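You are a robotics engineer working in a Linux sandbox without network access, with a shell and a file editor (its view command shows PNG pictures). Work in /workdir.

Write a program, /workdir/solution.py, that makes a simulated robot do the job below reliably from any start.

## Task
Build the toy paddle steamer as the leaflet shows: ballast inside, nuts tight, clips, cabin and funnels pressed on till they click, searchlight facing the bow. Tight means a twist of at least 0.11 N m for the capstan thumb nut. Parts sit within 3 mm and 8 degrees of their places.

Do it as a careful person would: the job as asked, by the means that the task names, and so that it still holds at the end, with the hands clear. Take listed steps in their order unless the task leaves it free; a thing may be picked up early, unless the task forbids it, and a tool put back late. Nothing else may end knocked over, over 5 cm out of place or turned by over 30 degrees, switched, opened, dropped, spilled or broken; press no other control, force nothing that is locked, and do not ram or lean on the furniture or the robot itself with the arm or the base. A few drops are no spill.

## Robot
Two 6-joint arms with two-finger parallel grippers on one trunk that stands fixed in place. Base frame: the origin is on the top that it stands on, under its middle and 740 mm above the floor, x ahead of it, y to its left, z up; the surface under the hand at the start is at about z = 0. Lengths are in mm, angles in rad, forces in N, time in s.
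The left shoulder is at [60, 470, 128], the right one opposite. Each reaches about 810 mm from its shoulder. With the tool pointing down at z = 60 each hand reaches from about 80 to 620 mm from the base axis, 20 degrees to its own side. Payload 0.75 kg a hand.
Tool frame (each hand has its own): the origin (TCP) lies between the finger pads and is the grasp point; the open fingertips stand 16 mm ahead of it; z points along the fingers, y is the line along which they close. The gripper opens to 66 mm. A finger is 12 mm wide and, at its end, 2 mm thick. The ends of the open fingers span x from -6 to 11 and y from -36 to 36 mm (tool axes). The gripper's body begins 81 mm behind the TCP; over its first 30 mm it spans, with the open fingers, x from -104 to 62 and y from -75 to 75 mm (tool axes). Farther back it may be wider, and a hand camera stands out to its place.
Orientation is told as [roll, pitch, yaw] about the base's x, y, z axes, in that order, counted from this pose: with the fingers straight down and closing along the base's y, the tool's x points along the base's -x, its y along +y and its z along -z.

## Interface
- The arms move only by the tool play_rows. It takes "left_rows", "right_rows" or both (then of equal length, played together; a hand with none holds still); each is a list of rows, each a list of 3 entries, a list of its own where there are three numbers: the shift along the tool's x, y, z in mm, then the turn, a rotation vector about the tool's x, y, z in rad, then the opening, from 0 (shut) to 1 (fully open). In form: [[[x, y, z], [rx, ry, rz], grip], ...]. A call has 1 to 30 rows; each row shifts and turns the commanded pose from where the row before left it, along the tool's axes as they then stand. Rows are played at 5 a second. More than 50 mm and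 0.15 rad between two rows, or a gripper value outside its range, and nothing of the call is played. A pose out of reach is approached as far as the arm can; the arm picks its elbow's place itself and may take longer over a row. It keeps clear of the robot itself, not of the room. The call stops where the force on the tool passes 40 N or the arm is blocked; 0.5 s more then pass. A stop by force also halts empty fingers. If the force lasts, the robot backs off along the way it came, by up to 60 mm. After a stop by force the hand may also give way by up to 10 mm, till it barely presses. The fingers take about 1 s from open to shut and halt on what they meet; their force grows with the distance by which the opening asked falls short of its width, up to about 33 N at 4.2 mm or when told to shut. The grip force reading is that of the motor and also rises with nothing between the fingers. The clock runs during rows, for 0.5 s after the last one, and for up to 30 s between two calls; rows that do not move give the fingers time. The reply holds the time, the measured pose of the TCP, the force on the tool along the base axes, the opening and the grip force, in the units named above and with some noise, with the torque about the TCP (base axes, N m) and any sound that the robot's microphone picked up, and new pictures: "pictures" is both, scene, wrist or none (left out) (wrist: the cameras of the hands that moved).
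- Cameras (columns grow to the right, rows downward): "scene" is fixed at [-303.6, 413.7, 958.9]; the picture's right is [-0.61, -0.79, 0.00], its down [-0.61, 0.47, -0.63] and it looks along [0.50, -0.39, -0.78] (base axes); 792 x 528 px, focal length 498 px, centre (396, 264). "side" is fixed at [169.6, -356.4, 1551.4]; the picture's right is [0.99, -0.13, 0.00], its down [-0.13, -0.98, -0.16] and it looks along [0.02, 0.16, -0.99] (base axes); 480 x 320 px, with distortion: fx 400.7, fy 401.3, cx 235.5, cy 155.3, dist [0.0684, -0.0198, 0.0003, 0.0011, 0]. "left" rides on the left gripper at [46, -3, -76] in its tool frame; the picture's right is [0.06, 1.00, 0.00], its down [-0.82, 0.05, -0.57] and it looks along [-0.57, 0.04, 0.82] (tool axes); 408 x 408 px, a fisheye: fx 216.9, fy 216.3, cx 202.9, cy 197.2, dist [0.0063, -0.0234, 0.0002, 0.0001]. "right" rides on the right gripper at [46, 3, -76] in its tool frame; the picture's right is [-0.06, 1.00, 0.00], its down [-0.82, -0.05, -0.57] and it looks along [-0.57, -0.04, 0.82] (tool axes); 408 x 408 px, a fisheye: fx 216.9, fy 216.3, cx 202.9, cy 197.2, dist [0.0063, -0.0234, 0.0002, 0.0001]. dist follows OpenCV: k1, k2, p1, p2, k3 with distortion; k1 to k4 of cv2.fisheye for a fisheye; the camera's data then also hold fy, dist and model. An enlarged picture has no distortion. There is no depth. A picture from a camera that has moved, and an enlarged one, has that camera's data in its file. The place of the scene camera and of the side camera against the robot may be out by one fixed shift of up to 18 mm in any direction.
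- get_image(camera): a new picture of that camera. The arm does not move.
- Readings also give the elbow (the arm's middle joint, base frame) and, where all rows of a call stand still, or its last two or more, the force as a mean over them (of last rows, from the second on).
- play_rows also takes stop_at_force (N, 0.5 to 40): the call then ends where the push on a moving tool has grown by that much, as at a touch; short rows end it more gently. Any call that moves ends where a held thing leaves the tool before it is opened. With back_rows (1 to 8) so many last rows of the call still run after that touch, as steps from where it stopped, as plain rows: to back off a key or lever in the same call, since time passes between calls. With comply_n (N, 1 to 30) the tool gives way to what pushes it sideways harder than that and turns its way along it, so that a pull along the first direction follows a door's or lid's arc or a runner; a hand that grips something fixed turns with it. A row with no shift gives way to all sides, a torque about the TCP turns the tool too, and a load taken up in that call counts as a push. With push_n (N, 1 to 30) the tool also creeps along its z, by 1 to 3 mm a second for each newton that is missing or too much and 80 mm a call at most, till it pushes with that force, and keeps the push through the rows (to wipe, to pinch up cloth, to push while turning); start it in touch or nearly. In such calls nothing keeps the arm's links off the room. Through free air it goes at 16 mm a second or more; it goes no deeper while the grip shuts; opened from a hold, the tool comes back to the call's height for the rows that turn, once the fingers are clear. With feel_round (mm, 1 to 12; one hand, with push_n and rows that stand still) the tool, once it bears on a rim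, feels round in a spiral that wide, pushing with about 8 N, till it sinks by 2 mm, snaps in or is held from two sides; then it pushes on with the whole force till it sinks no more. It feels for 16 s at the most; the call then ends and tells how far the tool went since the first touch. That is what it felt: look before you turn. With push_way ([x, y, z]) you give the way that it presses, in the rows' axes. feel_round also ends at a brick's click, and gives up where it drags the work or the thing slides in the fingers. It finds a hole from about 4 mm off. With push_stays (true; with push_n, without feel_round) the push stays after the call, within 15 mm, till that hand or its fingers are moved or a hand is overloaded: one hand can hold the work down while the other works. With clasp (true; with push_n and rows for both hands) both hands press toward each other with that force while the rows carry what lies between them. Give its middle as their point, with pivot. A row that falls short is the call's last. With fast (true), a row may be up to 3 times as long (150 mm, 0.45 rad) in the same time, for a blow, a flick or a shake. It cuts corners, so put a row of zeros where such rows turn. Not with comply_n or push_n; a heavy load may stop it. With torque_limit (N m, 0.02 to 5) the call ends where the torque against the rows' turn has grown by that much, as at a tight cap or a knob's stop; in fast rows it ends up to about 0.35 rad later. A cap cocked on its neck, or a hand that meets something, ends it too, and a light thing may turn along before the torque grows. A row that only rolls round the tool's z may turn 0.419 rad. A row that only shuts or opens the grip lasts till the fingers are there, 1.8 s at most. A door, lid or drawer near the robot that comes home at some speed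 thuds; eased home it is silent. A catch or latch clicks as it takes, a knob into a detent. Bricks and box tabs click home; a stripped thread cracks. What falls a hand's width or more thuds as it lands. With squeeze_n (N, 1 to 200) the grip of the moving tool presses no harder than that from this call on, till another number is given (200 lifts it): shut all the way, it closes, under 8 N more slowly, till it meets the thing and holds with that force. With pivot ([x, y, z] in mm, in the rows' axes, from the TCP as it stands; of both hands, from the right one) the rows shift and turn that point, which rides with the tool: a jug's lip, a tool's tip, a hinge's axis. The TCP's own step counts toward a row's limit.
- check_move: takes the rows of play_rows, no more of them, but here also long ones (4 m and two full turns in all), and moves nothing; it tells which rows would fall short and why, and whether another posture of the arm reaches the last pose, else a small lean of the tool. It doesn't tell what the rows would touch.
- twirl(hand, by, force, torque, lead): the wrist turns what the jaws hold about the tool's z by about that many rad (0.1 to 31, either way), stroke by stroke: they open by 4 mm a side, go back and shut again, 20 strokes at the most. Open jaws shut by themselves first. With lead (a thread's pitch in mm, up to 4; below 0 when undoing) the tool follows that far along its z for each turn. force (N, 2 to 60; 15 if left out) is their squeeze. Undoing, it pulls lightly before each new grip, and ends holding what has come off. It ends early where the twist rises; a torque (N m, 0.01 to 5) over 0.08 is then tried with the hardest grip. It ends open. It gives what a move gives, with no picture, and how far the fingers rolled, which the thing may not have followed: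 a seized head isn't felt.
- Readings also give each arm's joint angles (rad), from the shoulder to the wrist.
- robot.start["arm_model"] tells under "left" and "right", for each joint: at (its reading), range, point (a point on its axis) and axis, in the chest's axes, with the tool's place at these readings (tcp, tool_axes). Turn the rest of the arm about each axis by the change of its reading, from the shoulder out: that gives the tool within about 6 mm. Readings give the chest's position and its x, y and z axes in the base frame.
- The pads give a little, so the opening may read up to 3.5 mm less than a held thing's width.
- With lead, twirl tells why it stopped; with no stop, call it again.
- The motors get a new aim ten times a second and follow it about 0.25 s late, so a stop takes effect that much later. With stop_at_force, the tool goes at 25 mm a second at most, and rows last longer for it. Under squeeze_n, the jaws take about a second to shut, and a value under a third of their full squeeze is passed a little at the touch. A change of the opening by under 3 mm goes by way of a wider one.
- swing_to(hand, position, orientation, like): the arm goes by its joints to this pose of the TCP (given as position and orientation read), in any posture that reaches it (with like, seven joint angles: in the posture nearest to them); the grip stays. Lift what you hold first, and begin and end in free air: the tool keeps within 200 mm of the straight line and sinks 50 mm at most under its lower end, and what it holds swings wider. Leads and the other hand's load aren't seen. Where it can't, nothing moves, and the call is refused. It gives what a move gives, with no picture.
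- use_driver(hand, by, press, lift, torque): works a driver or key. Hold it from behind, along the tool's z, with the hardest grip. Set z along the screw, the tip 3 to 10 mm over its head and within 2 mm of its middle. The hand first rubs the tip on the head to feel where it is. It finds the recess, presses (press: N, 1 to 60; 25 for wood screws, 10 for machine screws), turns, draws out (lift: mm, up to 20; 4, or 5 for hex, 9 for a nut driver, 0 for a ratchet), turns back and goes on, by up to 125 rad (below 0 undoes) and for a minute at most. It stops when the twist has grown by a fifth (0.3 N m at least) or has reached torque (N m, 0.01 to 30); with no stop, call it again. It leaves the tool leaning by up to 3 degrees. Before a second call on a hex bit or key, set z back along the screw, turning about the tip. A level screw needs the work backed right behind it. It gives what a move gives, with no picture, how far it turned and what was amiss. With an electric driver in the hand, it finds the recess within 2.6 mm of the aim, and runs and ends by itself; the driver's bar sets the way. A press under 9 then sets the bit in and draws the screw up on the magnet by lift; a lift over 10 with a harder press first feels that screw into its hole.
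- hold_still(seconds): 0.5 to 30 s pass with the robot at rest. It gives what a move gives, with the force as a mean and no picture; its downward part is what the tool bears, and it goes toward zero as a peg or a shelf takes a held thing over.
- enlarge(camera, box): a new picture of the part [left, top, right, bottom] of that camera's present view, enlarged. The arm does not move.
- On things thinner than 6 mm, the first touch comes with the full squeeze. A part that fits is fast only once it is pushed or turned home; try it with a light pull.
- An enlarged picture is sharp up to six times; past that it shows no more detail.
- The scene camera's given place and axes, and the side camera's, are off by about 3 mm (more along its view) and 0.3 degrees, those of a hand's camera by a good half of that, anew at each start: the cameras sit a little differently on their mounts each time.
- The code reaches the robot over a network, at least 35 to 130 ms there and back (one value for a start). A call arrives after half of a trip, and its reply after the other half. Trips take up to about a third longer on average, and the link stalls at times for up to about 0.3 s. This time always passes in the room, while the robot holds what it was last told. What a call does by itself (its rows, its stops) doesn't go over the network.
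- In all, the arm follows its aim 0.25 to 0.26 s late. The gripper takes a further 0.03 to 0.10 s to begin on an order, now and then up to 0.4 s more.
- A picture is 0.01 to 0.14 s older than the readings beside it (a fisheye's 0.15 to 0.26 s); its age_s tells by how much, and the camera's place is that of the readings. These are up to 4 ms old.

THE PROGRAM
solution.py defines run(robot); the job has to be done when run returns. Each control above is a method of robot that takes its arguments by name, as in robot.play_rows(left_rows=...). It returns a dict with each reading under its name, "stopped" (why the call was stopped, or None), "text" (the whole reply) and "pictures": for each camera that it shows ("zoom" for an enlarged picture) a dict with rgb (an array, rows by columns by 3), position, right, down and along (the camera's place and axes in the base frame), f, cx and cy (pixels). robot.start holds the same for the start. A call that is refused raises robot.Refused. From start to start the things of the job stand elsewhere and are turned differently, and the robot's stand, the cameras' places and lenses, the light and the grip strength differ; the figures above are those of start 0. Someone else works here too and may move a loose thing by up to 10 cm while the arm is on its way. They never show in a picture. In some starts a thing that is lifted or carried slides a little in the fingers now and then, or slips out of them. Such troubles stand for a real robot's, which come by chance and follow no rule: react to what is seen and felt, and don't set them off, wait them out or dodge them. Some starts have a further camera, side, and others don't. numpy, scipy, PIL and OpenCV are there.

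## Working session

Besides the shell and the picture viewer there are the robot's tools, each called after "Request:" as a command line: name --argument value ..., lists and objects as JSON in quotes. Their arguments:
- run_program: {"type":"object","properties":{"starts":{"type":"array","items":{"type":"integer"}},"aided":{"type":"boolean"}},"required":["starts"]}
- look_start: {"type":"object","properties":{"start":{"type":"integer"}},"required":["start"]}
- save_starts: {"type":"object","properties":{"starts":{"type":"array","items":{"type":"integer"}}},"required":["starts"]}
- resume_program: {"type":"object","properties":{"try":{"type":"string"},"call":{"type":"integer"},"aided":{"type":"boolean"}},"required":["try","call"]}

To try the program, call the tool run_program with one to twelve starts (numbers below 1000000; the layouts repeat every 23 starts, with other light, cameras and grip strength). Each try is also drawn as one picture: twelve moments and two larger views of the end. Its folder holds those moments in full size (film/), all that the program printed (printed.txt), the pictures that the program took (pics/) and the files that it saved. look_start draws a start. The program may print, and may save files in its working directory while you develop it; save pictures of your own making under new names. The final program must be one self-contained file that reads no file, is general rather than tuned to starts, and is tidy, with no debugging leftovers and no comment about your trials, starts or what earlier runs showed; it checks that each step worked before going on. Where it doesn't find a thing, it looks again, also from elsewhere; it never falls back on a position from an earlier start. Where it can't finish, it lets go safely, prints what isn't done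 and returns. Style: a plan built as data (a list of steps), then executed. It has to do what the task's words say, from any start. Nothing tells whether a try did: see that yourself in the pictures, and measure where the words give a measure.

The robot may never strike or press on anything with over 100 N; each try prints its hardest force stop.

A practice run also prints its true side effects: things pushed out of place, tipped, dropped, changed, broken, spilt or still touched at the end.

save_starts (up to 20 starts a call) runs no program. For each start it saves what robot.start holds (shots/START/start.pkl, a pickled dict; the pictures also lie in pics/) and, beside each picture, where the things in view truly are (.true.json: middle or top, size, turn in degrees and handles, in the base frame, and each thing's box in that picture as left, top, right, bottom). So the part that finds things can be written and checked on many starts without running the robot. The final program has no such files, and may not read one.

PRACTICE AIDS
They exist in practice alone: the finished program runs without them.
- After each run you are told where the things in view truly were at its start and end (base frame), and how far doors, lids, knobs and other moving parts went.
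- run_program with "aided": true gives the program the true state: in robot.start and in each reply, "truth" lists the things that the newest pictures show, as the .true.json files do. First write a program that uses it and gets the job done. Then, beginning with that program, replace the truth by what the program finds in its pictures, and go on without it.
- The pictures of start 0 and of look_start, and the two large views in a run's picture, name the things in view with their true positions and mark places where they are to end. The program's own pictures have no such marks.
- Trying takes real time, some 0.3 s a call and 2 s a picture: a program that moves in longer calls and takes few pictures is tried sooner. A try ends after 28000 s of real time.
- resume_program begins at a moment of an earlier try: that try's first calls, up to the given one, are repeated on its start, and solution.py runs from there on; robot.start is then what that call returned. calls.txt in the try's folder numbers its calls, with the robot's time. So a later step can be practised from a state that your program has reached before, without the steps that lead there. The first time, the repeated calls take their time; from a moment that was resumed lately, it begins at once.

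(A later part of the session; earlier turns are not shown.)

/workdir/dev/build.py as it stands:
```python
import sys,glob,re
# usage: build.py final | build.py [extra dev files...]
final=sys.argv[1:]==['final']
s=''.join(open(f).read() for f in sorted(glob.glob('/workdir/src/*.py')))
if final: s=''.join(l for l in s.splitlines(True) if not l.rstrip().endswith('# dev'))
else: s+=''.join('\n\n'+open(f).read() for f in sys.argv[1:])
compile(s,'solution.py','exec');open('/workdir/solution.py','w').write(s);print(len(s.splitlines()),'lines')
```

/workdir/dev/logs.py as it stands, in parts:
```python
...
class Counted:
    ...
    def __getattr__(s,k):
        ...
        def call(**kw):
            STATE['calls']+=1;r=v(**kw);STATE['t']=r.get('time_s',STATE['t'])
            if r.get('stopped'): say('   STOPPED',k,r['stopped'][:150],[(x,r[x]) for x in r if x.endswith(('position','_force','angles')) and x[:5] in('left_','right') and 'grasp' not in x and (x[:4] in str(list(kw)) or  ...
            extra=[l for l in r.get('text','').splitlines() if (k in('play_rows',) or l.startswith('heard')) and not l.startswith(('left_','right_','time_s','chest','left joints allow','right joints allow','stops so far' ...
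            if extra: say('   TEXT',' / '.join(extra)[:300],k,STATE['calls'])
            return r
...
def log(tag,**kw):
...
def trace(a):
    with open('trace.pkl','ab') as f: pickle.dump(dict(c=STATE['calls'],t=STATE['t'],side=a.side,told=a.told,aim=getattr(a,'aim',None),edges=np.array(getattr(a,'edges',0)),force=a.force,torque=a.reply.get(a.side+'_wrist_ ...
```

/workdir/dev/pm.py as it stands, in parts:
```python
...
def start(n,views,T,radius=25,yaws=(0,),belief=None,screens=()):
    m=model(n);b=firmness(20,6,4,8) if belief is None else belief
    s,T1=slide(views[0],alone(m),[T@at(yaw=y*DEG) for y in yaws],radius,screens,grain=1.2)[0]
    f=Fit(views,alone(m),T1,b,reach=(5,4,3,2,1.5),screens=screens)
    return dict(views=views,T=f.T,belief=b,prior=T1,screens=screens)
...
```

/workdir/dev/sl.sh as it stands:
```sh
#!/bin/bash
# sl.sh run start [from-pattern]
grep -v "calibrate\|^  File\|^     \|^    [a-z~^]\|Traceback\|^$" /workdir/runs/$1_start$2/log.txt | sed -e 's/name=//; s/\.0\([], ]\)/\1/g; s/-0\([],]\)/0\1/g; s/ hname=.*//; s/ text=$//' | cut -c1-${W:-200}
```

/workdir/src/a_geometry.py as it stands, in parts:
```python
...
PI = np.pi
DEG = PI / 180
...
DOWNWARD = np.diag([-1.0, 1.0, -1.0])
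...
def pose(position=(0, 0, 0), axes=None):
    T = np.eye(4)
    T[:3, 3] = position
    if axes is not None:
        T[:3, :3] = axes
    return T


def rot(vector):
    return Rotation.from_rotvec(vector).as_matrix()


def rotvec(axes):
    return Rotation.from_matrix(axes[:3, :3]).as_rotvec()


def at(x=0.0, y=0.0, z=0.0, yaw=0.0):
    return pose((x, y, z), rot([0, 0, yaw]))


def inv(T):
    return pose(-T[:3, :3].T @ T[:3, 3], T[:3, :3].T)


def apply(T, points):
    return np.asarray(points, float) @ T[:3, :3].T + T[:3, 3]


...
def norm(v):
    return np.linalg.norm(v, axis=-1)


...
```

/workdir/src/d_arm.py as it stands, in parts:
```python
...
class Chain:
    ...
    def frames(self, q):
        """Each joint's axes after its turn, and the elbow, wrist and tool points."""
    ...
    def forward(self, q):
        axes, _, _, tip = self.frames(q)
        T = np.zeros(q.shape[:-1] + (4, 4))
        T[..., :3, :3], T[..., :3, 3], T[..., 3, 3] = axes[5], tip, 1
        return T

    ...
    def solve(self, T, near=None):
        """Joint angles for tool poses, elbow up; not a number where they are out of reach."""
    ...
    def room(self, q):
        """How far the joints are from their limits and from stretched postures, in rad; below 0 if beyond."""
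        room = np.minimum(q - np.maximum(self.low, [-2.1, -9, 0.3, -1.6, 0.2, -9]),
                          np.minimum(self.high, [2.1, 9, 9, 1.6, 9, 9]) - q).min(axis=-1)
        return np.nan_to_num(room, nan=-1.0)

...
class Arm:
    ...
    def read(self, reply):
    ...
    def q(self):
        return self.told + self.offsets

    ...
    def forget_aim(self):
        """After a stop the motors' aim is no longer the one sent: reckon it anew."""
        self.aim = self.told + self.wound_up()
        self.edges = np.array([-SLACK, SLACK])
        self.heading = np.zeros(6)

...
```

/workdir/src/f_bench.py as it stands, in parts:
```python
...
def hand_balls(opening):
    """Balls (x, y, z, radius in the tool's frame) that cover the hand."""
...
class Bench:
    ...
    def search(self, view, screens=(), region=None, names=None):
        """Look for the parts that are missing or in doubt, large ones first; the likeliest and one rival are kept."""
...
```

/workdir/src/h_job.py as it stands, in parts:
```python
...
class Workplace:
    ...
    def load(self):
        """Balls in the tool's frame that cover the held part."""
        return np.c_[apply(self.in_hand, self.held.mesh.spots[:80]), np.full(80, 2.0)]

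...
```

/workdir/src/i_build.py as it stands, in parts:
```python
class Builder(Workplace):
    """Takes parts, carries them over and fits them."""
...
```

```bash
cd /workdir; W=200 dev/sl.sh 026 42 | awk '/^#420 /,0' | grep -v "out of reach" | head -70; W=170 dev/sl.sh 026 21 | awk '/^#143 /,/^#176 /'
```

```text
#420 t1646 c1135 trouble what=Missing('the searchlight is not where it was')
#421 t1657 c1138 inspect side=right point=[112.57,-608.03,0]
#422 t1657 c1138 plan searchlight cost=34.59 lean=-40 yaw=90 side=right at=[109.7,-608.6,2.55] relay=None
#423 t1670 c1141 locate searchlight score=0.72 moved=[-0.63,-1.53,1.41,-0.01,0.13,0.12]
#424 t1670 c1141 plan searchlight cost=33.53 lean=-40 yaw=90 side=right at=[109.07,-610.14,3.95] relay=None
#425 t1672 c1143 locate searchlight score=0.89 moved=[-3.01,-0.81,-4.86,0.05,-0.16,-0.17]
#426 t1672 c1143 plan searchlight cost=28.53 lean=-40 yaw=90 side=right at=[106.06,-610.95,-0.91] relay=None
#427 t1674 c1145 locate searchlight score=0.87 moved=[0.77,0.56,0.15,0,0,-0.01]
#428 t1680 c1150 close searchlight score=0.88 moved=[0.18,0.61,0.35,0,-0.01,0]
#429 t1686 c1156 grip searchlight width=20 miss=[-0.54,0.31,22.06,0,0.01,0.01] shift=[-0.11,0.1,0.02,0,0,0]
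#430 t1695 c1160 boat support=0.81 moved=[-1.03,1.8,2.28,0.03,0,0]
#431 t1695 c1161 held searchlight support=[0.93,0.93] seen=240 moved=[0.5,0.26,-1.14,0,0.02,0.01]
#432 t1695 c1161 mouth roof support=0.82 seen=193 moved=[0.76,-0.78,-0.94,0,0.01,0]
#433 t1698 c1163 held searchlight support=[0.95,0.95] seen=239 moved=[-0.24,-0.05,-0.18,0,0,0.01]
#434 t1698 c1163 mouth roof support=0.28 seen=139 moved=[-0.61,-0.68,0.48,0.01,-0.01,-0.06]
#435 t1706 c1168 trim tries=4 miss=[0.03,0.31,0,-0.82,0.07,-0.13] above=3.35
#436 t1708 c1170 dip searchlight miss=[0.34,-0.73,-1.24,0.38,0,0.01]
#437 t1712 c1172 dip searchlight miss=[0.44,-1.84,-3.19,-0.12,0.02,0.17]
#438 t1718 c1175 dip searchlight miss=[-0.48,-5.93,-5.47,-0.68,0.32,0.39]
#439 t1721 c1177 press newtons=2 left=3.72 force=[1.69,7.11,6.12] heard=
#440 t1727 c1179 press newtons=4 left=3.64 force=[2.95,9.8,8.61] heard=
#441 t1736 c1185 boat support=0.62 moved=[0.74,0.03,0.55,-0.01,-0.01,0]
#442 t1736 c1186 seat searchlight support=0.19 paint=0.22 across=1.82 along=2.38 turn=[-8.63,0.95,-44.88]
#443 t1743 c1188 boat support=0.75 moved=[-0.92,-0.66,-1.14,-0.01,-0.01,-0.01]
#444 t1743 c1189 seat searchlight support=0.53 paint=0.08 across=2.23 along=-28.42 turn=[6.58,10.99,-2.83]
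#445 t1749 c1191 boat support=0.78 moved=[-0.5,-0.55,-0.54,0,0.02,0]
#446 t1749 c1192 seat searchlight support=0.53 paint=0.19 across=3.78 along=-13.82 turn=[-18.78,0.03,13.75]
#447 t1749 c1192 trouble what=Trouble('the searchlight does not sit')
#448 t1749 c1192 plan searchlight cost=0.08 lean=0 yaw=180 side=right at=[315.22,-77.82,109.07] relay=None
#449 t1754 c1194 locate searchlight score=0.27 moved=[-1.58,-2.61,-11.61,-0.15,0.3,-0.19]
#450 t1754 c1194 trouble what=Missing('the searchlight is not where it was')
#451 t1756 c1196 inspect side=right point=[316.2,-75.89,0]
#452 t1761 c1213 plan searchlight cost=527.22 lean=-10 yaw=180 side=right at=[327.55,19.44,0.37] relay=None
#453 t1761 c1213 trouble what=Trouble('no grip on the searchlight has room')
#454 t1761 c1213 plan searchlight cost=527.22 lean=-10 yaw=180 side=right at=[327.55,19.44,0.37] relay=None
#455 t1761 c1213 trouble what=Trouble('no grip on the searchlight has room')
#456 t1761 c1213 plan searchlight cost=527.22 lean=-10 yaw=180 side=right at=[327.55,19.44,0.37] relay=None
#457 t1761 c1213 trouble what=Trouble('no grip on the searchlight has room')
#458 t1761 c1213 plan searchlight cost=527.22 lean=-10 yaw=180 side=right at=[327.55,19.44,0.37] relay=None
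<run_path>.Trouble: the searchlight cannot be brought to its place (no grip on the searchlight has room)
#143 t518 c318 plan nut cost=0 lean=0 yaw=345 side=left at=[500.61,215.48,-0.18] relay=None
   TEXT head pan, tilt: [-0.11, 1.014] play_rows 319
   TEXT head pan, tilt: [-0.11, 1.014] play_rows 320
#144 t527 c321 locate nut score=0.9 moved=[-3.91,2.04,-1.54,0,0.02,0]
   TEXT head pan, tilt: [-0.11, 1.014] play_rows 322
   TEXT head pan, tilt: [-0.11, 1.014] play_rows 323
#145 t532 c324 close nut score=0.92 moved=[-0.65,-0.09,0,0,0,-0.02]
   TEXT head pan, tilt: [-0.11, 1.014] play_rows 325
   TEXT head pan, tilt: [-0.11, 1.014] play_rows 326
   TEXT head pan, tilt: [-0.11, 1.014] play_rows 327
   TEXT head pan, tilt: [-0.11, 1.014] play_rows 328
   TEXT head pan, tilt: [-0.11, 1.014] play_rows 329
   TEXT head pan, tilt: [-0.11, 1.014] play_rows 330
#146 t542 c330 grip nut width=22.3 miss=[-0.92,1.98,-1.89,0.01,0.01,0] shift=[0.3,-0.1,0.1,0,0,0]
   TEXT head pan, tilt: [-0.11, 1.014] play_rows 331
   TEXT head pan, tilt: [-0.11, 1.014] play_rows 332
#147 t548 c333 boat support=0.86 moved=[1.31,1.53,-1.03,0,0.01,0]
#148 t548 c334 held nut support=[0.86,0.86] seen=209 moved=[-0.29,0.64,-0.16,0,0,-0.01]
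#149 t548 c334 mouth hull support=0.93 seen=77 moved=[0.17,0.28,0.04,0,0,0.01]
   TEXT head pan, tilt: [-0.11, 1.014] play_rows 335
   TEXT head pan, tilt: [-0.11, 1.014] play_rows 336
#150 t552 c337 held nut support=[0.91,0.91] seen=211 moved=[0.31,-0.03,-0.23,0,0,0]
#151 t552 c337 mouth hull support=0.93 seen=87 moved=[0.13,-0.37,-0.1,-0.01,0,0.01]
   TEXT head pan, tilt: [-0.11, 1.014] play_rows 338
   TEXT head pan, tilt: [-0.11, 1.014] play_rows 339
   TEXT head pan, tilt: [-0.11, 1.014] play_rows 340
#152 t557 c340 trim tries=2 miss=[-0.15,0.18,0,0.76,-0.16,-0.15] above=10.36
   TEXT head pan, tilt: [-0.11, 1.014] play_rows 341
#153 t560 c342 dip nut miss=[3.44,-0.27,1.04,-0.54,0.49,0.06]
   TEXT head pan, tilt: [-0.11, 1.014] play_rows 343
#154 t564 c344 dip nut miss=[3.58,0.15,-5.41,0.03,0.61,0.18]
   TEXT head pan, tilt: [-0.11, 1.014] play_rows 345
#155 t566 c345 press newtons=2 left=9.69 force=[-7.4,10.85,-1.95] heard=
   TEXT head pan, tilt: [-0.11, 1.014] play_rows 346
   TEXT head pan, tilt: [-0.11, 1.014] play_rows 347
   TEXT head pan, tilt: [-0.11, 1.014] play_rows 348
#156 t571 c349 boat support=0.79 moved=[-4.92,5.82,1.35,-0.02,0.01,-0.01]
#157 t571 c350 nut nut support=0.41 moved=[-3.26,-0.98,-0.27]
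   TEXT head pan, tilt: [-0.11, 1.014] play_rows 351
   TEXT head pan, tilt: [-0.11, 1.014] play_rows 352
   TEXT head pan, tilt: [-0.11, 1.014] play_rows 353
   TEXT head pan, tilt: [-0.11, 1.014] play_rows 354
   TEXT head pan, tilt: [-0.11, 1.014] play_rows 355
   TEXT head pan, tilt: [-0.11, 1.014] play_rows 356
   TEXT head pan, tilt: [-0.11, 1.014] play_rows 357
   TEXT head pan, tilt: [-0.11, 1.014] play_rows 358
#158 t589 c374 findboat support=0.89 moved=[0.44,-1.42,0.09,0,-0.02,0]
   TEXT head pan, tilt: [-0.11, 1.014] play_rows 375
#159 t596 c376 boat support=0.85 moved=[-0.69,1.03,0.67,-0.01,0.01,0]
#160 t596 c377 nut nut support=0.4 moved=[4.52,-1.29,0.83]
   TEXT head pan, tilt: [-0.11, 1.014] play_rows 378
   TEXT head pan, tilt: [-0.11, 1.014] play_rows 379
   TEXT head pan, tilt: [-0.11, 1.014] play_rows 380
   TEXT head pan, tilt: [-0.11, 1.014] play_rows 381
   TEXT head pan, tilt: [-0.11, 1.014] play_rows 382
   TEXT head pan, tilt: [-0.11, 1.014] play_rows 383
   TEXT head pan, tilt: [-0.11, 1.014] play_rows 384
   TEXT head pan, tilt: [-0.11, 1.014] play_rows 385
#161 t614 c401 findboat support=0.89 moved=[0.69,-1.05,0.14,0.01,-0.02,0]
   TEXT head pan, tilt: [-0.11, 1.014] play_rows 402
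#162 t622 c403 boat support=0.82 moved=[-0.51,0.56,1.08,-0.01,0.01,0]
#163 t622 c404 nut nut support=0.46 moved=[5.27,-0.61,0.06]
   TEXT head pan, tilt: [-0.11, 1.014] play_rows 405
   TEXT head pan, tilt: [-0.11, 1.014] play_rows 406
   TEXT head pan, tilt: [-0.11, 1.014] play_rows 407
   TEXT head pan, tilt: [-0.11, 1.014] play_rows 408
   TEXT head pan, tilt: [-0.11, 1.014] play_rows 409
   TEXT head pan, tilt: [-0.11, 1.014] play_rows 410
   TEXT head pan, tilt: [-0.11, 1.014] play_rows 411
   TEXT head pan, tilt: [-0.11, 1.014] play_rows 412
#164 t639 c428 findboat support=0.89 moved=[0.52,-0.55,-0.28,0.01,-0.02,0]
   TEXT head pan, tilt: [-0.11, 1.014] play_rows 429
   TEXT head pan, tilt: [-0.11, 1.014] play_rows 430
   TEXT head pan, tilt: [-0.11, 1.014] play_rows 431
   TEXT head pan, tilt: [-0.11, 1.014] play_rows 432
#165 t651 c432 trouble what=Missing('the nut is not where it was')
   TEXT head pan, tilt: [-0.11, 1.014] play_rows 433
#166 t653 c434 inspect side=left point=[346.32,18.28,0]
   TEXT head pan, tilt: [-0.11, 1.014] play_rows 435
#167 t658 c451 plan nut cost=12.54 lean=30 yaw=270 side=left at=[102.6,304.04,-0.88] relay=[90,160,0]
   TEXT head pan, tilt: [-0.11, 1.014] play_rows 452
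#168 t665 c453 locate nut score=0.96 moved=[-3.24,-2.16,0.52,0,0.01,0]
   TEXT head pan, tilt: [-0.11, 1.014] play_rows 454
   TEXT head pan, tilt: [-0.11, 1.014] play_rows 455
   TEXT head pan, tilt: [-0.11, 1.014] play_rows 456
#169 t671 c457 close nut score=0.93 moved=[0.01,-0.39,0.4,0,0,-0.05]
   TEXT head pan, tilt: [-0.11, 1.014] play_rows 458
   TEXT head pan, tilt: [-0.11, 1.014] play_rows 459
   TEXT head pan, tilt: [-0.11, 1.014] play_rows 460
#170 t676 c460 grip nut width=22.5 miss=[-0.15,-0.03,-0.97,0,0,0] shift=[-0.29,0.7,-0.49,0,0,0]
   TEXT head pan, tilt: [-0.11, 1.014] play_rows 461
#171 t678 c461 route spare=-11.43 start=[-1.44,0.12,2.12,0.08,1.4,0.12] goal=[-1.74,0.41,1.76,0.41,1.35,0.71] side=left
   TEXT head pan, tilt: [-0.11, 1.014] play_rows 462
#172 t682 c463 held nut support=[0.97,0.97] seen=263 moved=[0.14,0.39,0.99,0,0,0]
   TEXT head pan, tilt: [-0.11, 1.014] play_rows 464
   TEXT head pan, tilt: [-0.11, 1.014] play_rows 465
   TEXT head pan, tilt: [-0.11, 1.014] play_rows 466
   TEXT head pan, tilt: [-0.11, 1.014] play_rows 467
#173 t690 c467 down nut z=0.35
   TEXT head pan, tilt: [-0.11, 1.014] play_rows 468
   TEXT head pan, tilt: [-0.11, 1.014] play_rows 469
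   TEXT head pan, tilt: [-0.11, 1.014] play_rows 470
#174 t694 c470 plan nut cost=0.01 lean=0 yaw=330 side=left at=[91.19,164.32,0] relay=None
   TEXT head pan, tilt: [-0.11, 1.014] play_rows 471
#175 t699 c472 locate nut score=0.86 moved=[-0.23,-0.31,0.49,0,0,0]
   TEXT head pan, tilt: [-0.11, 1.014] play_rows 473
   TEXT head pan, tilt: [-0.11, 1.014] play_rows 474
   TEXT head pan, tilt: [-0.11, 1.014] play_rows 475
#176 t705 c476 close nut score=0.85 moved=[-0.35,0.25,0.07,0,0,-0.04]
```

```bash
cd /workdir; sed -i "s/'stops so far','stopped in'/'stops so far','stopped in','head pan'/" dev/logs.py; sed -i 's/^\(.*\)$/\1/' dev/sl.sh; cat dev/sl.sh; python3 dev/lg.py 026_start21 151 153 154 157 158 160 163 166 raw w=1600; grep -l "head pan" runs/02[4-6]*/log.txt
```

```text
#!/bin/bash
# sl.sh run start [from-pattern]
grep -v "calibrate\|^  File\|^     \|^    [a-z~^]\|Traceback\|^$" /workdir/runs/$1_start$2/log.txt | sed -e 's/name=//; s/\.0\([], ]\)/\1/g; s/-0\([],]\)/0\1/g; s/ hname=.*//; s/ text=$//' | cut -c1-${W:-200}
runs/026_start21/log.txt
```

View /workdir/pics/m.png

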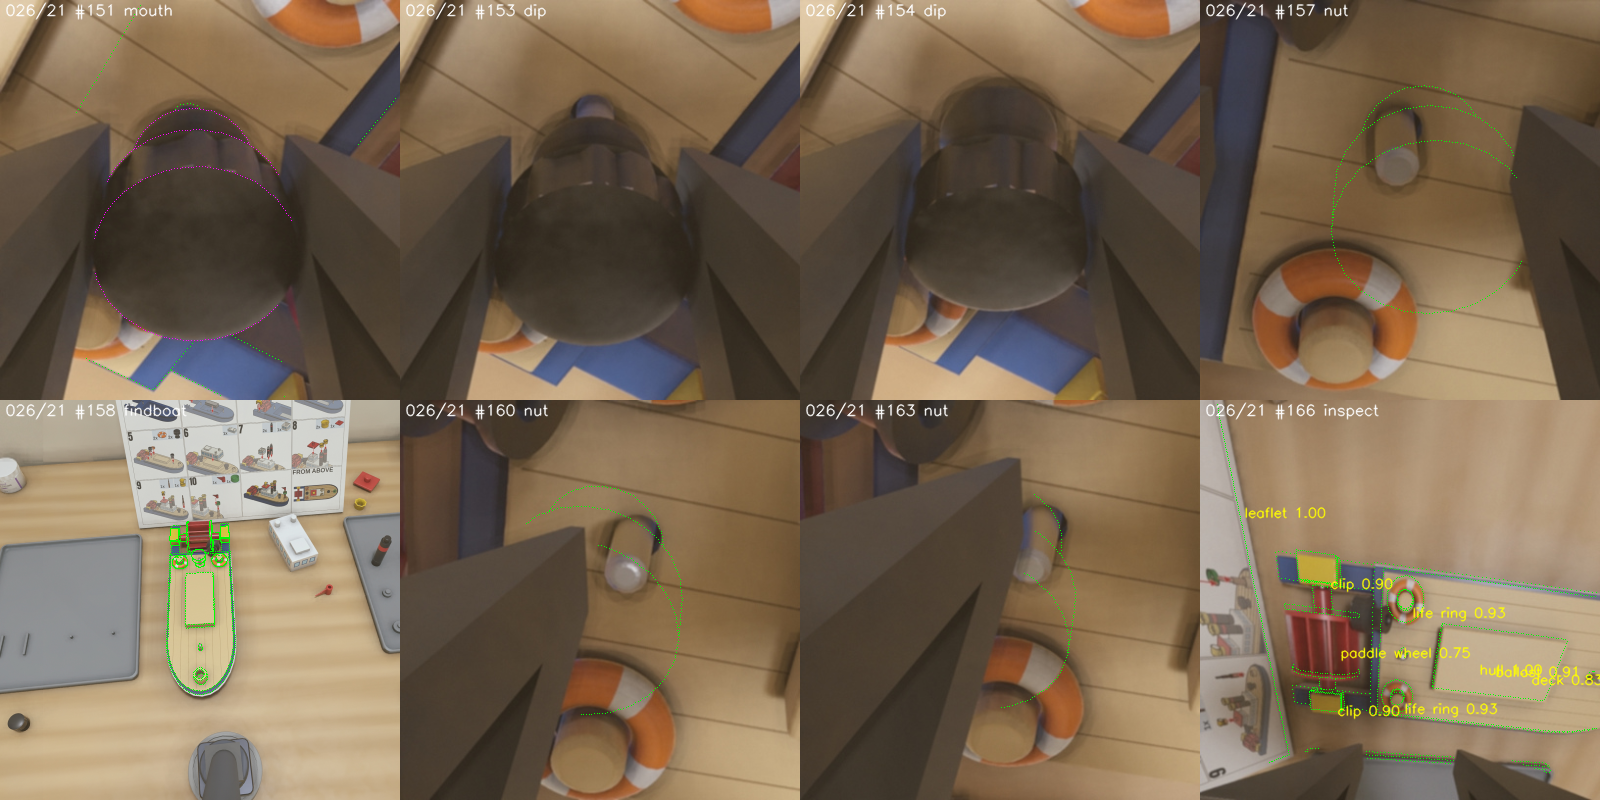

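```bash
cd /workdir; grep -c "would meet" runs/02[1-6]*/log.txt | grep -v ":0"; grep -h "out of reach" runs/02[1-6]*/log.txt | sed -E 's/[0-9]+/N/g; s/N\.N/N/g' | sort | uniq -c | sort -rn | head -5 | cut -c1-220; python3 dev/lg.py 026_start42 399 410 428 433 436 438 442 444 w=1600; W=200 dev/sl.sh 024 19 | awk '/== step 17/,/== step 18/' | head -30
```

```text
runs/022_start8/log.txt:1
runs/023_start16/log.txt:20
runs/024_start19/log.txt:65
runs/025_start38/log.txt:2
runs/026_start20/log.txt:2
runs/026_start42/log.txt:28
runs/026_start62/log.txt:26
    141    TEXT right hand out of reach, approached as far as the arm can: row N (row N: the arm would meet the robot's body; short by N mm and N rad) play_rows N
      2    TEXT left hand out of reach, approached as far as the arm can: row N (row N: the arm would meet the robot's body; short by N mm and N rad) play_rows N
      1    TEXT right hand out of reach, approached as far as the arm can: row N (row N: the arm would meet the robot's body; short by N mm and N rad)
== step 17 searchlight call 925 t 1384 cpu 64
#341 t1384 c925 plan searchlight cost=13.45 lean=-50 yaw=90 side=right at=[109.55,-608.33,-1.3] relay=None
   TEXT right hand out of reach, approached as far as the arm can: row 5 (row 5: the arm would meet the robot's body; short by 7 mm and 0 rad) play_rows 927
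#342 t1392 c928 locate searchlight score=0.73 moved=[-0.82,-0.67,4.39,-0.08,0.19,-0.01]
#343 t1392 c928 plan searchlight cost=9.56 lean=-40 yaw=90 side=right at=[108.73,-609,3.1] relay=None
   TEXT right hand out of reach, approached as far as the arm can: row 2 (row 2: the arm would meet the robot's body; short by 4 mm and 0.035 rad) play_rows 929
#344 t1394 c930 locate searchlight score=0.68 moved=[-0.71,-1.2,0.68,0.04,-0.01,0.1]
#345 t1394 c930 plan searchlight cost=9.15 lean=-40 yaw=90 side=right at=[108.02,-610.2,3.78] relay=None
#346 t1396 c932 locate searchlight score=0.7 moved=[1.16,0.11,2.06,-0.05,0.02,-0.09]
#347 t1396 c932 plan searchlight cost=9.62 lean=-40 yaw=90 side=right at=[109.18,-610.09,5.83] relay=None
#348 t1398 c934 locate searchlight score=0.87 moved=[-3.86,-0.77,-6.12,0.08,-0.23,-0.11]
   TEXT right hand out of reach, approached as far as the arm can: row 4 (row 4: the arm would meet the robot's body; short by 7 mm and 0.07 rad) play_rows 935
   TEXT right hand out of reach, approached as far as the arm can: row 2 (row 2: the arm would meet the robot's body; short by 6 mm and 0 rad) play_rows 937
   TEXT right hand out of reach, approached as far as the arm can: row 1 (row 1: the arm would meet the robot's body; short by 11 mm and 0 rad) play_rows 938
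#349 t1403 c939 close searchlight score=0.89 moved=[1.01,0.5,0.71,0,-0.01,-0.01]
   TEXT right hand out of reach, approached as far as the arm can: row 2 (row 2: the arm would meet the robot's body; short by 9 mm and 0 rad) play_rows 940
   TEXT right hand out of reach, approached as far as the arm can: row 1 (row 1: the arm would meet the robot's body; short by 9 mm and 0 rad) play_rows 941
   TEXT right hand out of reach, approached as far as the arm can: row 1 (row 1: the arm would meet the robot's body; short by 4 mm and 0.017 rad) play_rows 942
   TEXT right hand out of reach, approached as far as the arm can: row 1 (row 1: the arm would meet the robot's body; short by 8 mm and 0 rad) play_rows 943
   TEXT right hand out of reach, approached as far as the arm can: row 1 (row 1: the arm would meet the robot's body; short by 3 mm and 0.017 rad) play_rows 944
#350 t1409 c945 grip searchlight width=0 miss=[-2.71,1.93,25.66,0,0.01,0] shift=[-1.52,-0.38,0.35,0,0.01,0]
#351 t1414 c948 trouble what=Missing('the searchlight is not where it was')
#352 t1416 c950 inspect side=right point=[105.94,-610.12,0]
#353 t1416 c950 plan searchlight cost=45.54 lean=-40 yaw=270 side=right at=[103.13,-616.2,-0.81] relay=[430,-400,4]
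#354 t1416 c950 route spare=-17.7 start=[-0.52,-0.06,1.85,-0.28,1.8,2.64] goal=[-1.98,-0.06,2.36,0.5,1.38,-2.65] side=right
   TEXT right hand out of reach, approached as far as the arm can: row 8 (row 8: the arm would meet the robot's body; short by 9 mm and 0.07 rad) play_rows 952
#355 t1428 c953 locate searchlight score=0.88 moved=[4.51,-1.15,-0.59,0.05,0.03,-0.09]
#356 t1428 c953 plan searchlight cost=18.4 lean=-50 yaw=90 side=right at=[107.65,-617.35,-1.4] relay=None
   TEXT right hand out of reach, approached as far as the arm can: row 13 (row 13: the arm would meet the robot's body; short by 4 mm and 0 rad) play_rows 955
#357 t1438 c956 locate searchlight score=0.84 moved=[-5.1,1.39,-2.39,0.01,-0.02,-0.02]
```

View /workdir/pics/m.png

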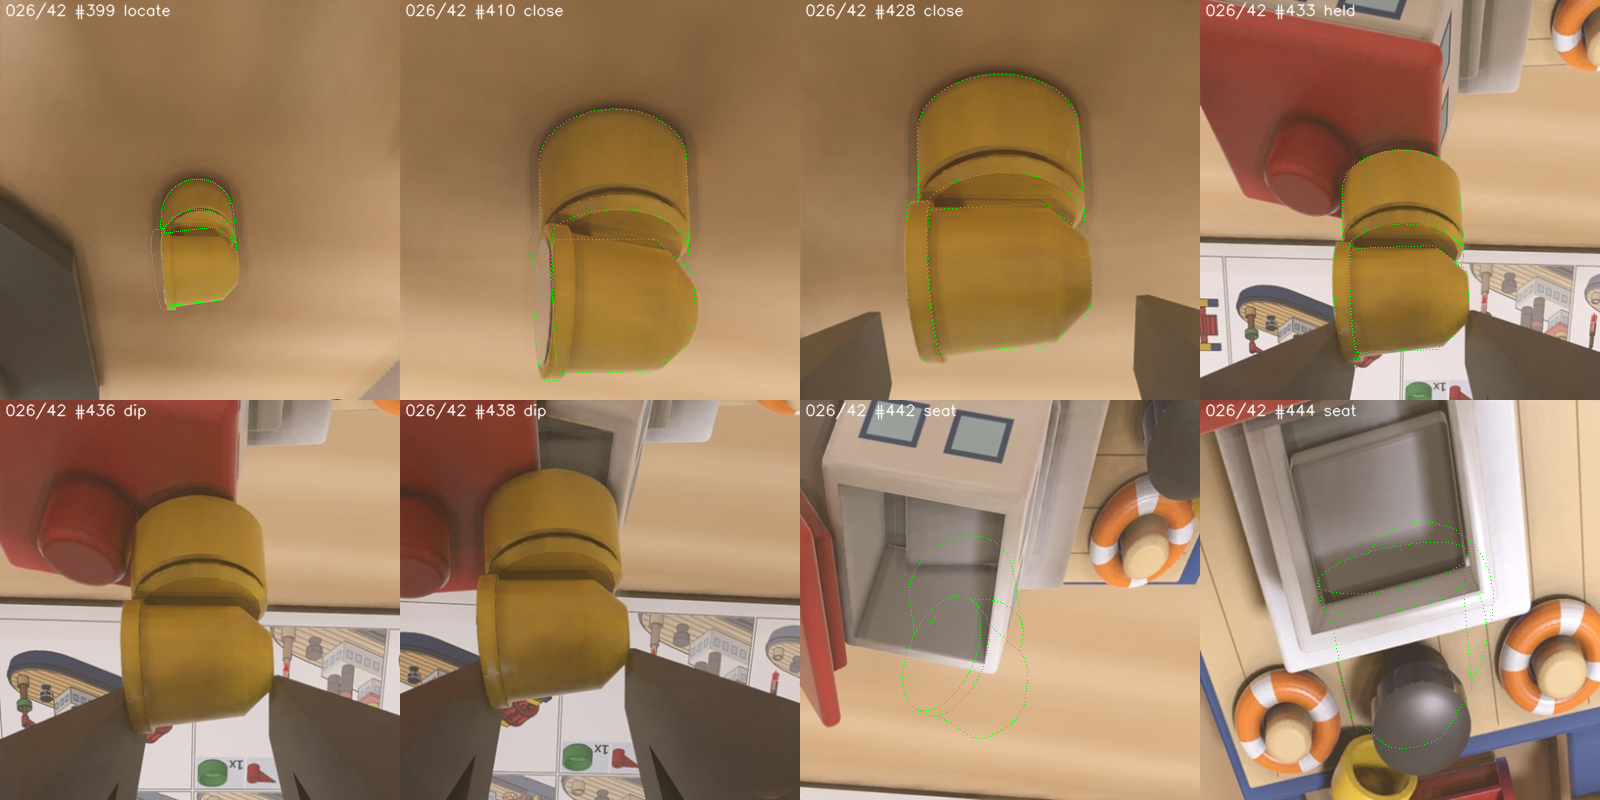

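```bash
cd /workdir; cat > dev/k6.py <<'E'
import sys,re
exec(open('/workdir/dev/lg.py').read().split("if __name__")[0])
import types
for f in sys.argv[1:]:
    S=pickle.load(open(f'runs/{f}/start.pkl','rb'));job=Builder(types.SimpleNamespace(start=S))
    calls={}
    for l in open(f'runs/{f}/log.txt'):
        m=re.search(r'(\w+) hand out of reach.*row (\d+).*short by (\d+) mm and ([\d.]+) rad\) play_rows (\d+)',l)
        if m: calls[int(m.group(5))]=(m.group(1),int(m.group(2)),int(m.group(3)))
    T=[]
    with open(f'runs/{f}/trace.pkl','rb') as g:
        while True:
            try: T.append(pickle.load(g))
            except EOFError: break
    last=None
    for t in T:
        if t['c'] in calls and t['side']==calls[t['c']][0]:
            arm=job.arms[t['side']=='right'];ch=arm.chain;q=t['told'];P=ch.forward(q);A=ch.forward(t['aim'])
            ax,el,wr,tip=ch.frames(q);r=lambda p:f"({norm((p-ch.shoulder)[:2]):.0f},{p[2]:.0f})"
            miss=norm(A[:3,3]-P[:3,3])
            line=f"{f[4:]} c{t['c']} {calls[t['c']][1:]} q={q.round(2)} tip{r(tip)} wrist{r(wr)} cam{r(apply(P,[46,0,-76]))} bump{r(apply(P,[-104,0,-81]))} miss {miss:.0f} w{t['width']:.0f}"
            if last is None or norm(q-last)>0.04: print(line)
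            last=q
E
python3 dev/k6.py 026_start42 026_start62 026_start20 025_start38 023_start16 | cut -c1-170 | head -60
```

```text
(no output)
```

```bash
cd /workdir; grep -m3 "out of reach" runs/026_start42/log.txt; python3 - <<'E'
import pickle
T=[]
with open('/workdir/runs/026_start42/trace.pkl','rb') as g:
    while True:
        try: T.append(pickle.load(g))
        except EOFError: break
print(len(T),[ (t['c'],t['side']) for t in T if 1088<t['c']<1102])
E
```

```text
   TEXT right hand out of reach, approached as far as the arm can: row 23 (row 23: the arm would meet the robot's body; short by 10.0 mm and 0.0 rad) play_rows 133
   TEXT right hand out of reach, approached as far as the arm can: row 5 (row 5: the arm would meet the robot's body; short by 3.0 mm and 0.0 rad) play_rows 1091
   TEXT right hand out of reach, approached as far as the arm can: row 3 (row 3: the arm would meet the robot's body; short by 10.0 mm and 0.035 rad) play_rows 1099
812 [(1090, 'right'), (1091, 'right'), (1093, 'right'), (1095, 'right'), (1096, 'right'), (1097, 'right'), (1098, 'right'), (1099, 'right'), (1101, 'right')]
```

```bash
cd /workdir; sed -i 's/short by (\\d+) mm/short by ([\\d.]+) mm/; s/int(m.group(3)))/float(m.group(3)))/' dev/k6.py; python3 dev/k6.py 026_start42 026_start62 026_start20 025_start38 023_start16 024_start19 | cut -c1-170 | head -70
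```

```text
start42 c133 (23, 10.0) q=[-0.93 -0.03  2.3   0.48  1.43 -2.79] tip(158,88) wrist(220,241) cam(199,118) bump(132,215) miss 11 w66
start42 c1091 (5, 3.0) q=[-0.5  -0.04  2.32 -0.48  1.39  2.66] tip(157,82) wrist(215,237) cam(192,112) bump(145,210) miss 13 w66
start42 c1099 (3, 10.0) q=[-0.36  0.03  2.35 -0.6   1.47  2.64] tip(159,88) wrist(216,216) cam(180,101) bump(156,220) miss 19 w66
start42 c1102 (3, 8.0) q=[-0.35  0.13  2.41 -0.63  1.33  2.72] tip(157,56) wrist(210,185) cam(175,70) bump(154,188) miss 11 w32
start42 c1122 (2, 13.0) q=[-0.42  0.09  2.32 -0.57  1.46  2.73] tip(162,82) wrist(228,211) cam(191,96) bump(152,214) miss 28 w32
start42 c1124 (2, 9.0) q=[-0.4   0.17  2.35 -0.58  1.38  2.79] tip(156,59) wrist(226,185) cam(187,71) bump(149,190) miss 66 w32
start42 c1146 (3, 4.0) q=[-0.6   0.05  2.35 -0.5   1.28  2.64] tip(162,57) wrist(218,213) cam(194,88) bump(156,185) miss 7 w32
start42 c1148 (3, 8.0) q=[-0.59  0.1   2.37 -0.51  1.21  2.68] tip(162,41) wrist(217,198) cam(194,72) bump(155,169) miss 25 w32
start62 c1001 (3, 6.0) q=[-0.07 -0.37  2.59  0.71  0.84  1.56] tip(194,62) wrist(129,232) cam(196,151) bump(115,77) miss 12 w32
start20 c220 (3, 6.0) q=[-1.62 -0.24  2.42 -0.02  1.01  2.13] tip(165,55) wrist(174,254) cam(195,128) bump(147,140) miss 10 w39
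start20 c222 (3, 3.0) q=[-1.6  -0.2   2.46 -0.04  0.92  2.15] tip(161,37) wrist(170,236) cam(192,111) bump(143,123) miss 21 w39
start38 c830 (16, 6.0) q=[ 0.42 -0.03  2.24  0.13  1.4   0.23] tip(144,78) wrist(231,255) cam(139,167) bump(266,101) miss 12 w66
start16 c1067 (3, 5.0) q=[-0.05 -0.37  2.59  0.71  0.84  1.57] tip(194,63) wrist(129,233) cam(196,152) bump(114,78) miss 12 w32
start19 c927 (5, 7.0) q=[-0.44  0.1   2.3  -0.55  1.48  2.69] tip(160,84) wrist(233,212) cam(192,97) bump(156,215) miss 11 w66
start19 c935 (4, 7.0) q=[-0.49  0.1   2.33 -0.54  1.37  2.73] tip(160,64) wrist(225,205) cam(193,85) bump(151,195) miss 23 w32
start19 c937 (2, 6.0) q=[-0.59  0.07  2.38 -0.51  1.23  2.69] tip(159,45) wrist(213,202) cam(191,76) bump(151,173) miss 25 w32
start19 c952 (8, 9.0) q=[-1.99 -0.25  2.37  0.45  1.36 -2.59] tip(149,96) wrist(179,268) cam(177,138) bump(131,216) miss 50 w66
start19 c955 (13, 4.0) q=[-0.42  0.09  2.33 -0.62  1.43  2.65] tip(168,79) wrist(225,207) cam(189,92) bump(165,211) miss 8 w66
start19 c958 (2, 6.0) q=[-0.44  0.14  2.38 -0.61  1.32  2.71] tip(161,54) wrist(217,187) cam(183,71) bump(159,186) miss 43 w32
start19 c977 (2, 23.0) q=[-0.43  0.1   2.35 -0.62  1.4   2.67] tip(167,73) wrist(223,201) cam(187,87) bump(164,205) miss 24 w32
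start19 c979 (1, 15.0) q=[-0.44  0.13  2.39 -0.63  1.3   2.71] tip(163,53) wrist(213,187) cam(181,70) bump(159,185) miss 57 w32
start19 c994 (28, 10.0) q=[-0.37  0.04  2.36 -0.65  1.44  2.69] tip(166,87) wrist(215,213) cam(184,99) bump(156,218) miss 13 w66
start19 c998 (3, 7.0) q=[-0.43  0.13  2.39 -0.64  1.32  2.72] tip(164,56) wrist(214,186) cam(181,71) bump(159,187) miss 8 w32
start19 c1017 (2, 18.0) q=[-0.44  0.11  2.35 -0.63  1.38  2.67] tip(168,70) wrist(223,198) cam(188,83) bump(165,201) miss 20 w32
start19 c1019 (1, 11.0) q=[-0.44  0.14  2.39 -0.63  1.31  2.71] tip(163,54) wrist(215,186) cam(182,70) bump(160,186) miss 55 w32
start19 c1034 (19, 7.0) q=[-1.92 -0.12  2.36  0.44  1.33 -2.6 ] tip(153,78) wrist(199,246) cam(187,117) bump(140,203) miss 8 w66
start19 c1038 (1, 12.0) q=[-1.93  0.05  2.4   0.48  1.21 -2.61] tip(151,42) wrist(206,203) cam(182,76) bump(152,170) miss 25 w32
start19 c1052 (18, 14.0) q=[-1.91 -0.32  2.39  0.43  1.36 -2.47] tip(144,99) wrist(168,274) cam(167,144) bump(137,219) miss 58 w66
start19 c1057 (2, 9.0) q=[-0.45  0.1   2.34 -0.61  1.39  2.66] tip(166,72) wrist(224,203) cam(188,87) bump(164,204) miss 24 w32
start19 c1059 (2, 16.0) q=[-0.43  0.13  2.4  -0.63  1.3   2.7 ] tip(162,53) wrist(211,185) cam(179,69) bump(160,184) miss 56 w32
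```

```bash
cd /workdir; cat > dev/run_oracle.py <<'E'
@guarded
def run(robot):
    import types
    S=pickle.load(open('/workdir/runs/026_start42/start.pkl','rb'));job=Builder(types.SimpleNamespace(start=S));job.robot.robot=robot
    arm=job.arms[1];ch=arm.chain;rng=np.random.default_rng(0);out=[]
    arm.read(robot.hold_still(seconds=0.5));arm.forget_aim()
    while len(out)<900:
        az=rng.uniform(-1.9,1.2);r=rng.uniform(120,215)
        T=at(ch.shoulder[0]+r*np.cos(az),ch.shoulder[1]+r*np.sin(az),rng.uniform(8,90),rng.uniform(-PI,PI))@pose(axes=rot([0,rng.uniform(-50,50)*DEG,0])@DOWNWARD)
        q=ch.solve(T)
        if ch.room(q)<0.03: continue
        P=[ch.forward(arm.aim)]+list(ch.forward(np.linspace(arm.aim,q,13)[1:]));op=float(rng.choice([.45,1.]))
        rows=[[(inv(a)@b)[:3,3].tolist(),rotvec(inv(a)@b).tolist(),op] for a,b in zip(P,P[1:])]
        try: t=robot.check_move(right_rows=rows)['text']
        except Exception as e: t='ERR '+str(e)
        out.append((q,T,op,t))
        if len(out)%100==0: pickle.dump(out,open('oracle.pkl','wb'))
    for o in out[:6]: print(o[3][:500])
E
python3 dev/build.py dev/logs.py dev/run_oracle.py; head -5 runs/026_start42/calls.txt | cut -c1-150
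```

```text
2557 lines
1 4.4 s play_rows
2 4.5 s get_image
3 4.6 s enlarge
4 4.7 s enlarge
5 4.8 s enlarge
```

Request:
resume_program --try "026_start42" --call 1

```text
start 42: the program ran to its end; ended at 79 s after 901 calls; force stops 0; side effects: none; picture: runs/027_start42/film.png
truly, at the start (base frame, mm): toy boat hull middle [328.0, -81.0, 29.0], turned -81.0 degrees; ballast weight middle [122.0, 28.0, 8.0], turned 29.0 degrees; paddle wheel middle [245.0, 184.0, 33.0], turned -2.0 degrees; boat deck middle [440.0, 263.0, 15.0], turned -90.0 degrees; life ring middle [250.0, -317.0, 15.0], turned -90.0 degrees; life ring middle [250.0, -381.0, 15.0], turned -90.0 degrees; wheelhouse middle [606.0, -411.0, 14.0], turned 76.0 degrees; wheelhouse roof middle [392.0, -648.0, 11.0], turned -146.0 degrees; searchlight middle [117.0, -610.0, 16.0], turned 98.0 degrees; funnel crown middle [488.0, -3.0, 7.0], turned 75.0 degrees; funnel crown middle [303.0, -434.0, 11.0], turned -153.0 degrees; mast middle [390.0, -509.0, 56.0], turned -90.0 degrees; lookout basket middle [479.0, -573.0, 7.0], turned 19.0 degrees; pennant middle [632.0, -346.0, 9.0], turned 125.0 degrees; bearing clip middle [228.0, 280.0, 12.0], turned 83.0 degrees; bearing clip middle [155.0, 207.0, 8.0], turned 19.0 degrees
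truly, at the end (base frame, mm): toy boat hull middle [328.0, -81.0, 29.0], turned -81.0 degrees; ballast weight middle [122.0, 28.0, 8.0], turned 29.0 degrees; paddle wheel middle [245.0, 184.0, 33.0], turned -2.0 degrees; boat deck middle [440.0, 263.0, 15.0], turned -90.0 degrees; life ring middle [250.0, -317.0, 15.0], turned -90.0 degrees; life ring middle [250.0, -381.0, 15.0], turned -90.0 degrees; wheelhouse middle [606.0, -411.0, 14.0], turned 76.0 degrees; wheelhouse roof middle [392.0, -648.0, 11.0], turned -146.0 degrees; searchlight middle [117.0, -610.0, 16.0], turned 98.0 degrees; funnel crown middle [488.0, -3.0, 7.0], turned 75.0 degrees; funnel crown middle [303.0, -434.0, 11.0], turned -153.0 degrees; mast middle [390.0, -509.0, 56.0], turned -90.0 degrees; lookout basket middle [479.0, -573.0, 7.0], turned 19.0 degrees; pennant middle [632.0, -346.0, 9.0], turned 125.0 degrees; bearing clip middle [228.0, 280.0, 12.0], turned 83.0 degrees; bearing clip middle [155.0, 207.0, 8.0], turned 19.0 degrees
every row is in reach
right hand would fall short: row 12 (row 12: the arm would meet the robot's body; short by 11.0 mm and 0.087 rad; no clear posture reaches the last pose from here; it does with the tool turned by [-0.157, 0.087, -0.192] rad about the base axes)
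every row is in reach
every row is in reach
every row is in reach
right hand would fall short: row 12 (row 12: the arm would meet the robot's body; short by 19.0 mm and 0.07 rad; no clear posture reaches the last pose from here; it does with the tool turned by [-0.227, 0.471, 0.087] rad about the base axes)
cpu 3 mem 106
```

```bash
cd /workdir; cat > dev/k7.py <<'E'
import sys,re,types
exec(open('/workdir/dev/lg.py').read().split("if __name__")[0])
from scipy.optimize import minimize
S=pickle.load(open('runs/026_start42/start.pkl','rb'));job=Builder(types.SimpleNamespace(start=S));ch=job.arms[1].chain
O=pickle.load(open('runs/027_start42/oracle.pkl','rb'))
import collections
print(collections.Counter(re.sub(r'[-\d.]+','N',o[3])[:110] for o in O).most_common(5))
Q=np.array([o[0] for o in O]);T=np.array([o[1] for o in O]);op=np.array([o[2] for o in O]);bad=np.array([bool(re.search(r'would fall short: rows? [^(]*12',o[3])) for o in O])
print(bad.mean(),bad[op==1].mean(),ch.shoulder)
ax=ch.frames(Q)[0]
def dist(points,r,top,mode):
    P=points@np.swapaxes(T[:,:3,:3],1,2)+T[:,None,:3,3]-ch.shoulder*[1,1,0]
    rad=norm(P[...,:2])
    return np.hypot(rad,np.maximum(P[...,2]-top,0))-r if mode else np.maximum(rad-r,P[...,2]-top)
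# my ball model against a column
for name,sel in (('all',slice(None)),):
  for top in (100,150,200,260,400):
    m=np.array([ (dist(hand_balls(66*o)[:,:3],0,top,1)-hand_balls(66*o)[:,3]).min(axis=1) for o in (.45,1)]);m=np.where(op==1,m[1],m[0])
    ths=np.arange(40,160,2);err=[((m<t)!=bad).mean() for t in ths];k=np.argmin(err);print(top,ths[k],round(err[k],3),'bad max',np.percentile(m[bad],[90,99,100]),'good min',np.percentile(m[~bad],[0,1,10]))
def model(p,n):
    c=p[:4*n].reshape(n,4);return (dist(c[:,:3],0,p[-1],1)-c[:,3]).min(axis=1)
best=None
for n,p0 in ((2,[0,0,-20,130,-20,0,-110,170,200]),(3,[0,0,-10,130,-70,0,-100,140,30,0,-100,140,200]),(4,[0,0,-10,130,-70,0,-100,140,0,50,-100,130,0,-50,-100,130,200])):
    r=minimize(lambda p:np.logaddexp(0,np.where(bad,1,-1)*model(p,n)/2).mean(),np.array(p0,float),method='Powell',options=dict(maxiter=40))
    m=model(r.x,n);print(n,r.x.round(),((m<0)!=bad).mean(),np.percentile(m[bad],[90,99,100]),np.percentile(m[~bad],[0,1,10]))
E
python3 dev/k7.py
```

```text
[('every row is in reach', 530), ("right hand would fall short: row N (row N: the arm would meet the robot's body; short by N mm and N rad; no cl", 175), ("right hand would fall short: row N, N (row N: the arm would meet the robot's body; short by N mm and N rad; no", 161), ("right hand would fall short: row N, N, N (row N: the arm would meet the robot's body; short by N mm and N rad;", 30), ("right hand would fall short: row N, N, N, N (row N: the arm would meet the robot's body; short by N mm and N r", 3)]
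0.4111111111111111 0.40825688073394495 [  60.  -469.9  128. ]
100 86 0.152 bad max [ 93.17 110.66 116.55] good min [34.27 47.63 78.38]
150 76 0.166 bad max [ 85.07 106.09 115.29] good min [17.59 35.24 68.16]
200 72 0.169 bad max [ 84.64 105.01 115.29] good min [ 5.54 33.61 64.94]
260 76 0.169 bad max [ 84.64 105.01 115.29] good min [ 3.75 29.13 64.85]
400 80 0.169 bad max [ 84.64 105.01 115.29] good min [ 3.75 29.13 64.85]
2 [  1.  34. -28. 136.  -7. -15. -62. 151. 200.] 0.09888888888888889 [ 2.12 23.16 37.69] [-33.5  -20.54   1.84]
3 [  2. -37. -10. 125.   0.  35. -29. 136.  -9. -20. -92. 140. 200.] 0.08666666666666667 [ 0.88 25.68 40.06] [-36.19 -17.58   2.72]
4 [   5.   38.    3.  120.  -14.  -16. -112.  130.   -5.   39.  -47.  131.    3.  -37.  -34.  131.  200.] 0.08666666666666667 [ 0.35 26.54 35.46] [-33.61 -17.81   2.91]
```

```bash
cd /workdir; cat > dev/k8.py <<'E'
exec(open('/workdir/dev/k7.py').read().split("# my ball")[0])
from scipy.optimize import differential_evolution
B=hand_balls(66)
P=B[:,:3]@np.swapaxes(T[:,:3,:3],1,2)+T[:,None,:3,3]-ch.shoulder*[1,1,0]
rad=norm(P[...,:2]);z=P[...,2];az=np.arctan2(P[...,1],P[...,0])
def rep(name,f,bounds):
    r=differential_evolution(lambda p:np.logaddexp(0,np.where(bad,1,-1)*f(p)/2).mean(),bounds,maxiter=25,popsize=8,seed=1,polish=False)
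    m=f(r.x);print(name,r.x.round(),round(((m<0)!=bad).mean(),3),np.percentile(m[bad],[90,99,100]),np.percentile(m[~bad],[0,1,10]));return m
cyl=lambda r,t:np.hypot(np.maximum(rad-r,0),np.maximum(z-t,0))+np.minimum(np.maximum(rad-r,z-t),0)
rep('2cyl',lambda p:(np.minimum(cyl(p[0],p[1]),cyl(p[2],p[3]))-B[:,3]-p[4]).min(axis=1),[(60,150),(0,120),(20,120),(60,300),(0,40)])
def box(hx,hy,t,cx):
    d=np.stack([np.abs(P[...,0]-cx)-hx,np.abs(P[...,1])-hy,z-t],-1);return norm(np.maximum(d,0))+np.minimum(d.max(-1),0)
m=rep('box+cyl',lambda p:(np.minimum(box(*p[:4]),cyl(p[4],p[5]))-B[:,3]-p[6]).min(axis=1),[(40,150),(40,150),(0,150),(-40,40),(10,120),(60,300),(0,40)])
a=np.arctan2(T[:,1,3]-ch.shoulder[1],T[:,0,3]-ch.shoulder[0])
m0=(cyl(100,60)-B[:,3]).min(axis=1)
for lo in np.arange(-1.9,1.2,.26):
    s=(a>lo)&(a<lo+.26);print(round(lo,2),s.sum(),np.sort(m0[s&bad])[-4:].round(),np.sort(m0[s&~bad])[:4].round())
E
python3 dev/k8.py | tail -15
```

```text
0.4111111111111111 0.40825688073394495 [  60.  -469.9  128. ]
2cyl [108.  74.  68.  85.   2.] 0.051 [-2.16  5.94 30.25] [-17.67  -6.21   4.81]
box+cyl [ 58.  66.  20.  -5. 108.  77.   1.] 0.051 [-2.05  5.91 28.96] [-19.51  -6.3    3.85]
-1.9 67 [ 6.  9. 12. 13.] [14. 15. 16. 21.]
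-1.64 61 [ 9. 10. 13. 13.] [ 1.  5. 15. 17.]
-1.38 77 [14. 14. 27. 28.] [-2. 12. 12. 12.]
-1.12 68 [12. 14. 16. 16.] [13. 17. 18. 18.]
-0.86 91 [18. 19. 22. 46.] [15. 15. 15. 16.]
-0.6 71 [16. 18. 18. 21.] [-8. 15. 15. 19.]
-0.34 86 [12. 12. 12. 24.] [12. 15. 18. 20.]
-0.08 77 [ 9. 14. 18. 18.] [-2.  6. 11. 14.]
0.18 72 [ 9. 13. 14. 21.] [ 9. 12. 12. 15.]
0.44 81 [16. 19. 19. 19.] [13. 14. 17. 19.]
0.7 82 [15. 18. 19. 21.] [ 9. 15. 16. 17.]
0.96 67 [ 6. 13. 13. 16.] [11. 12. 13. 14.]
```

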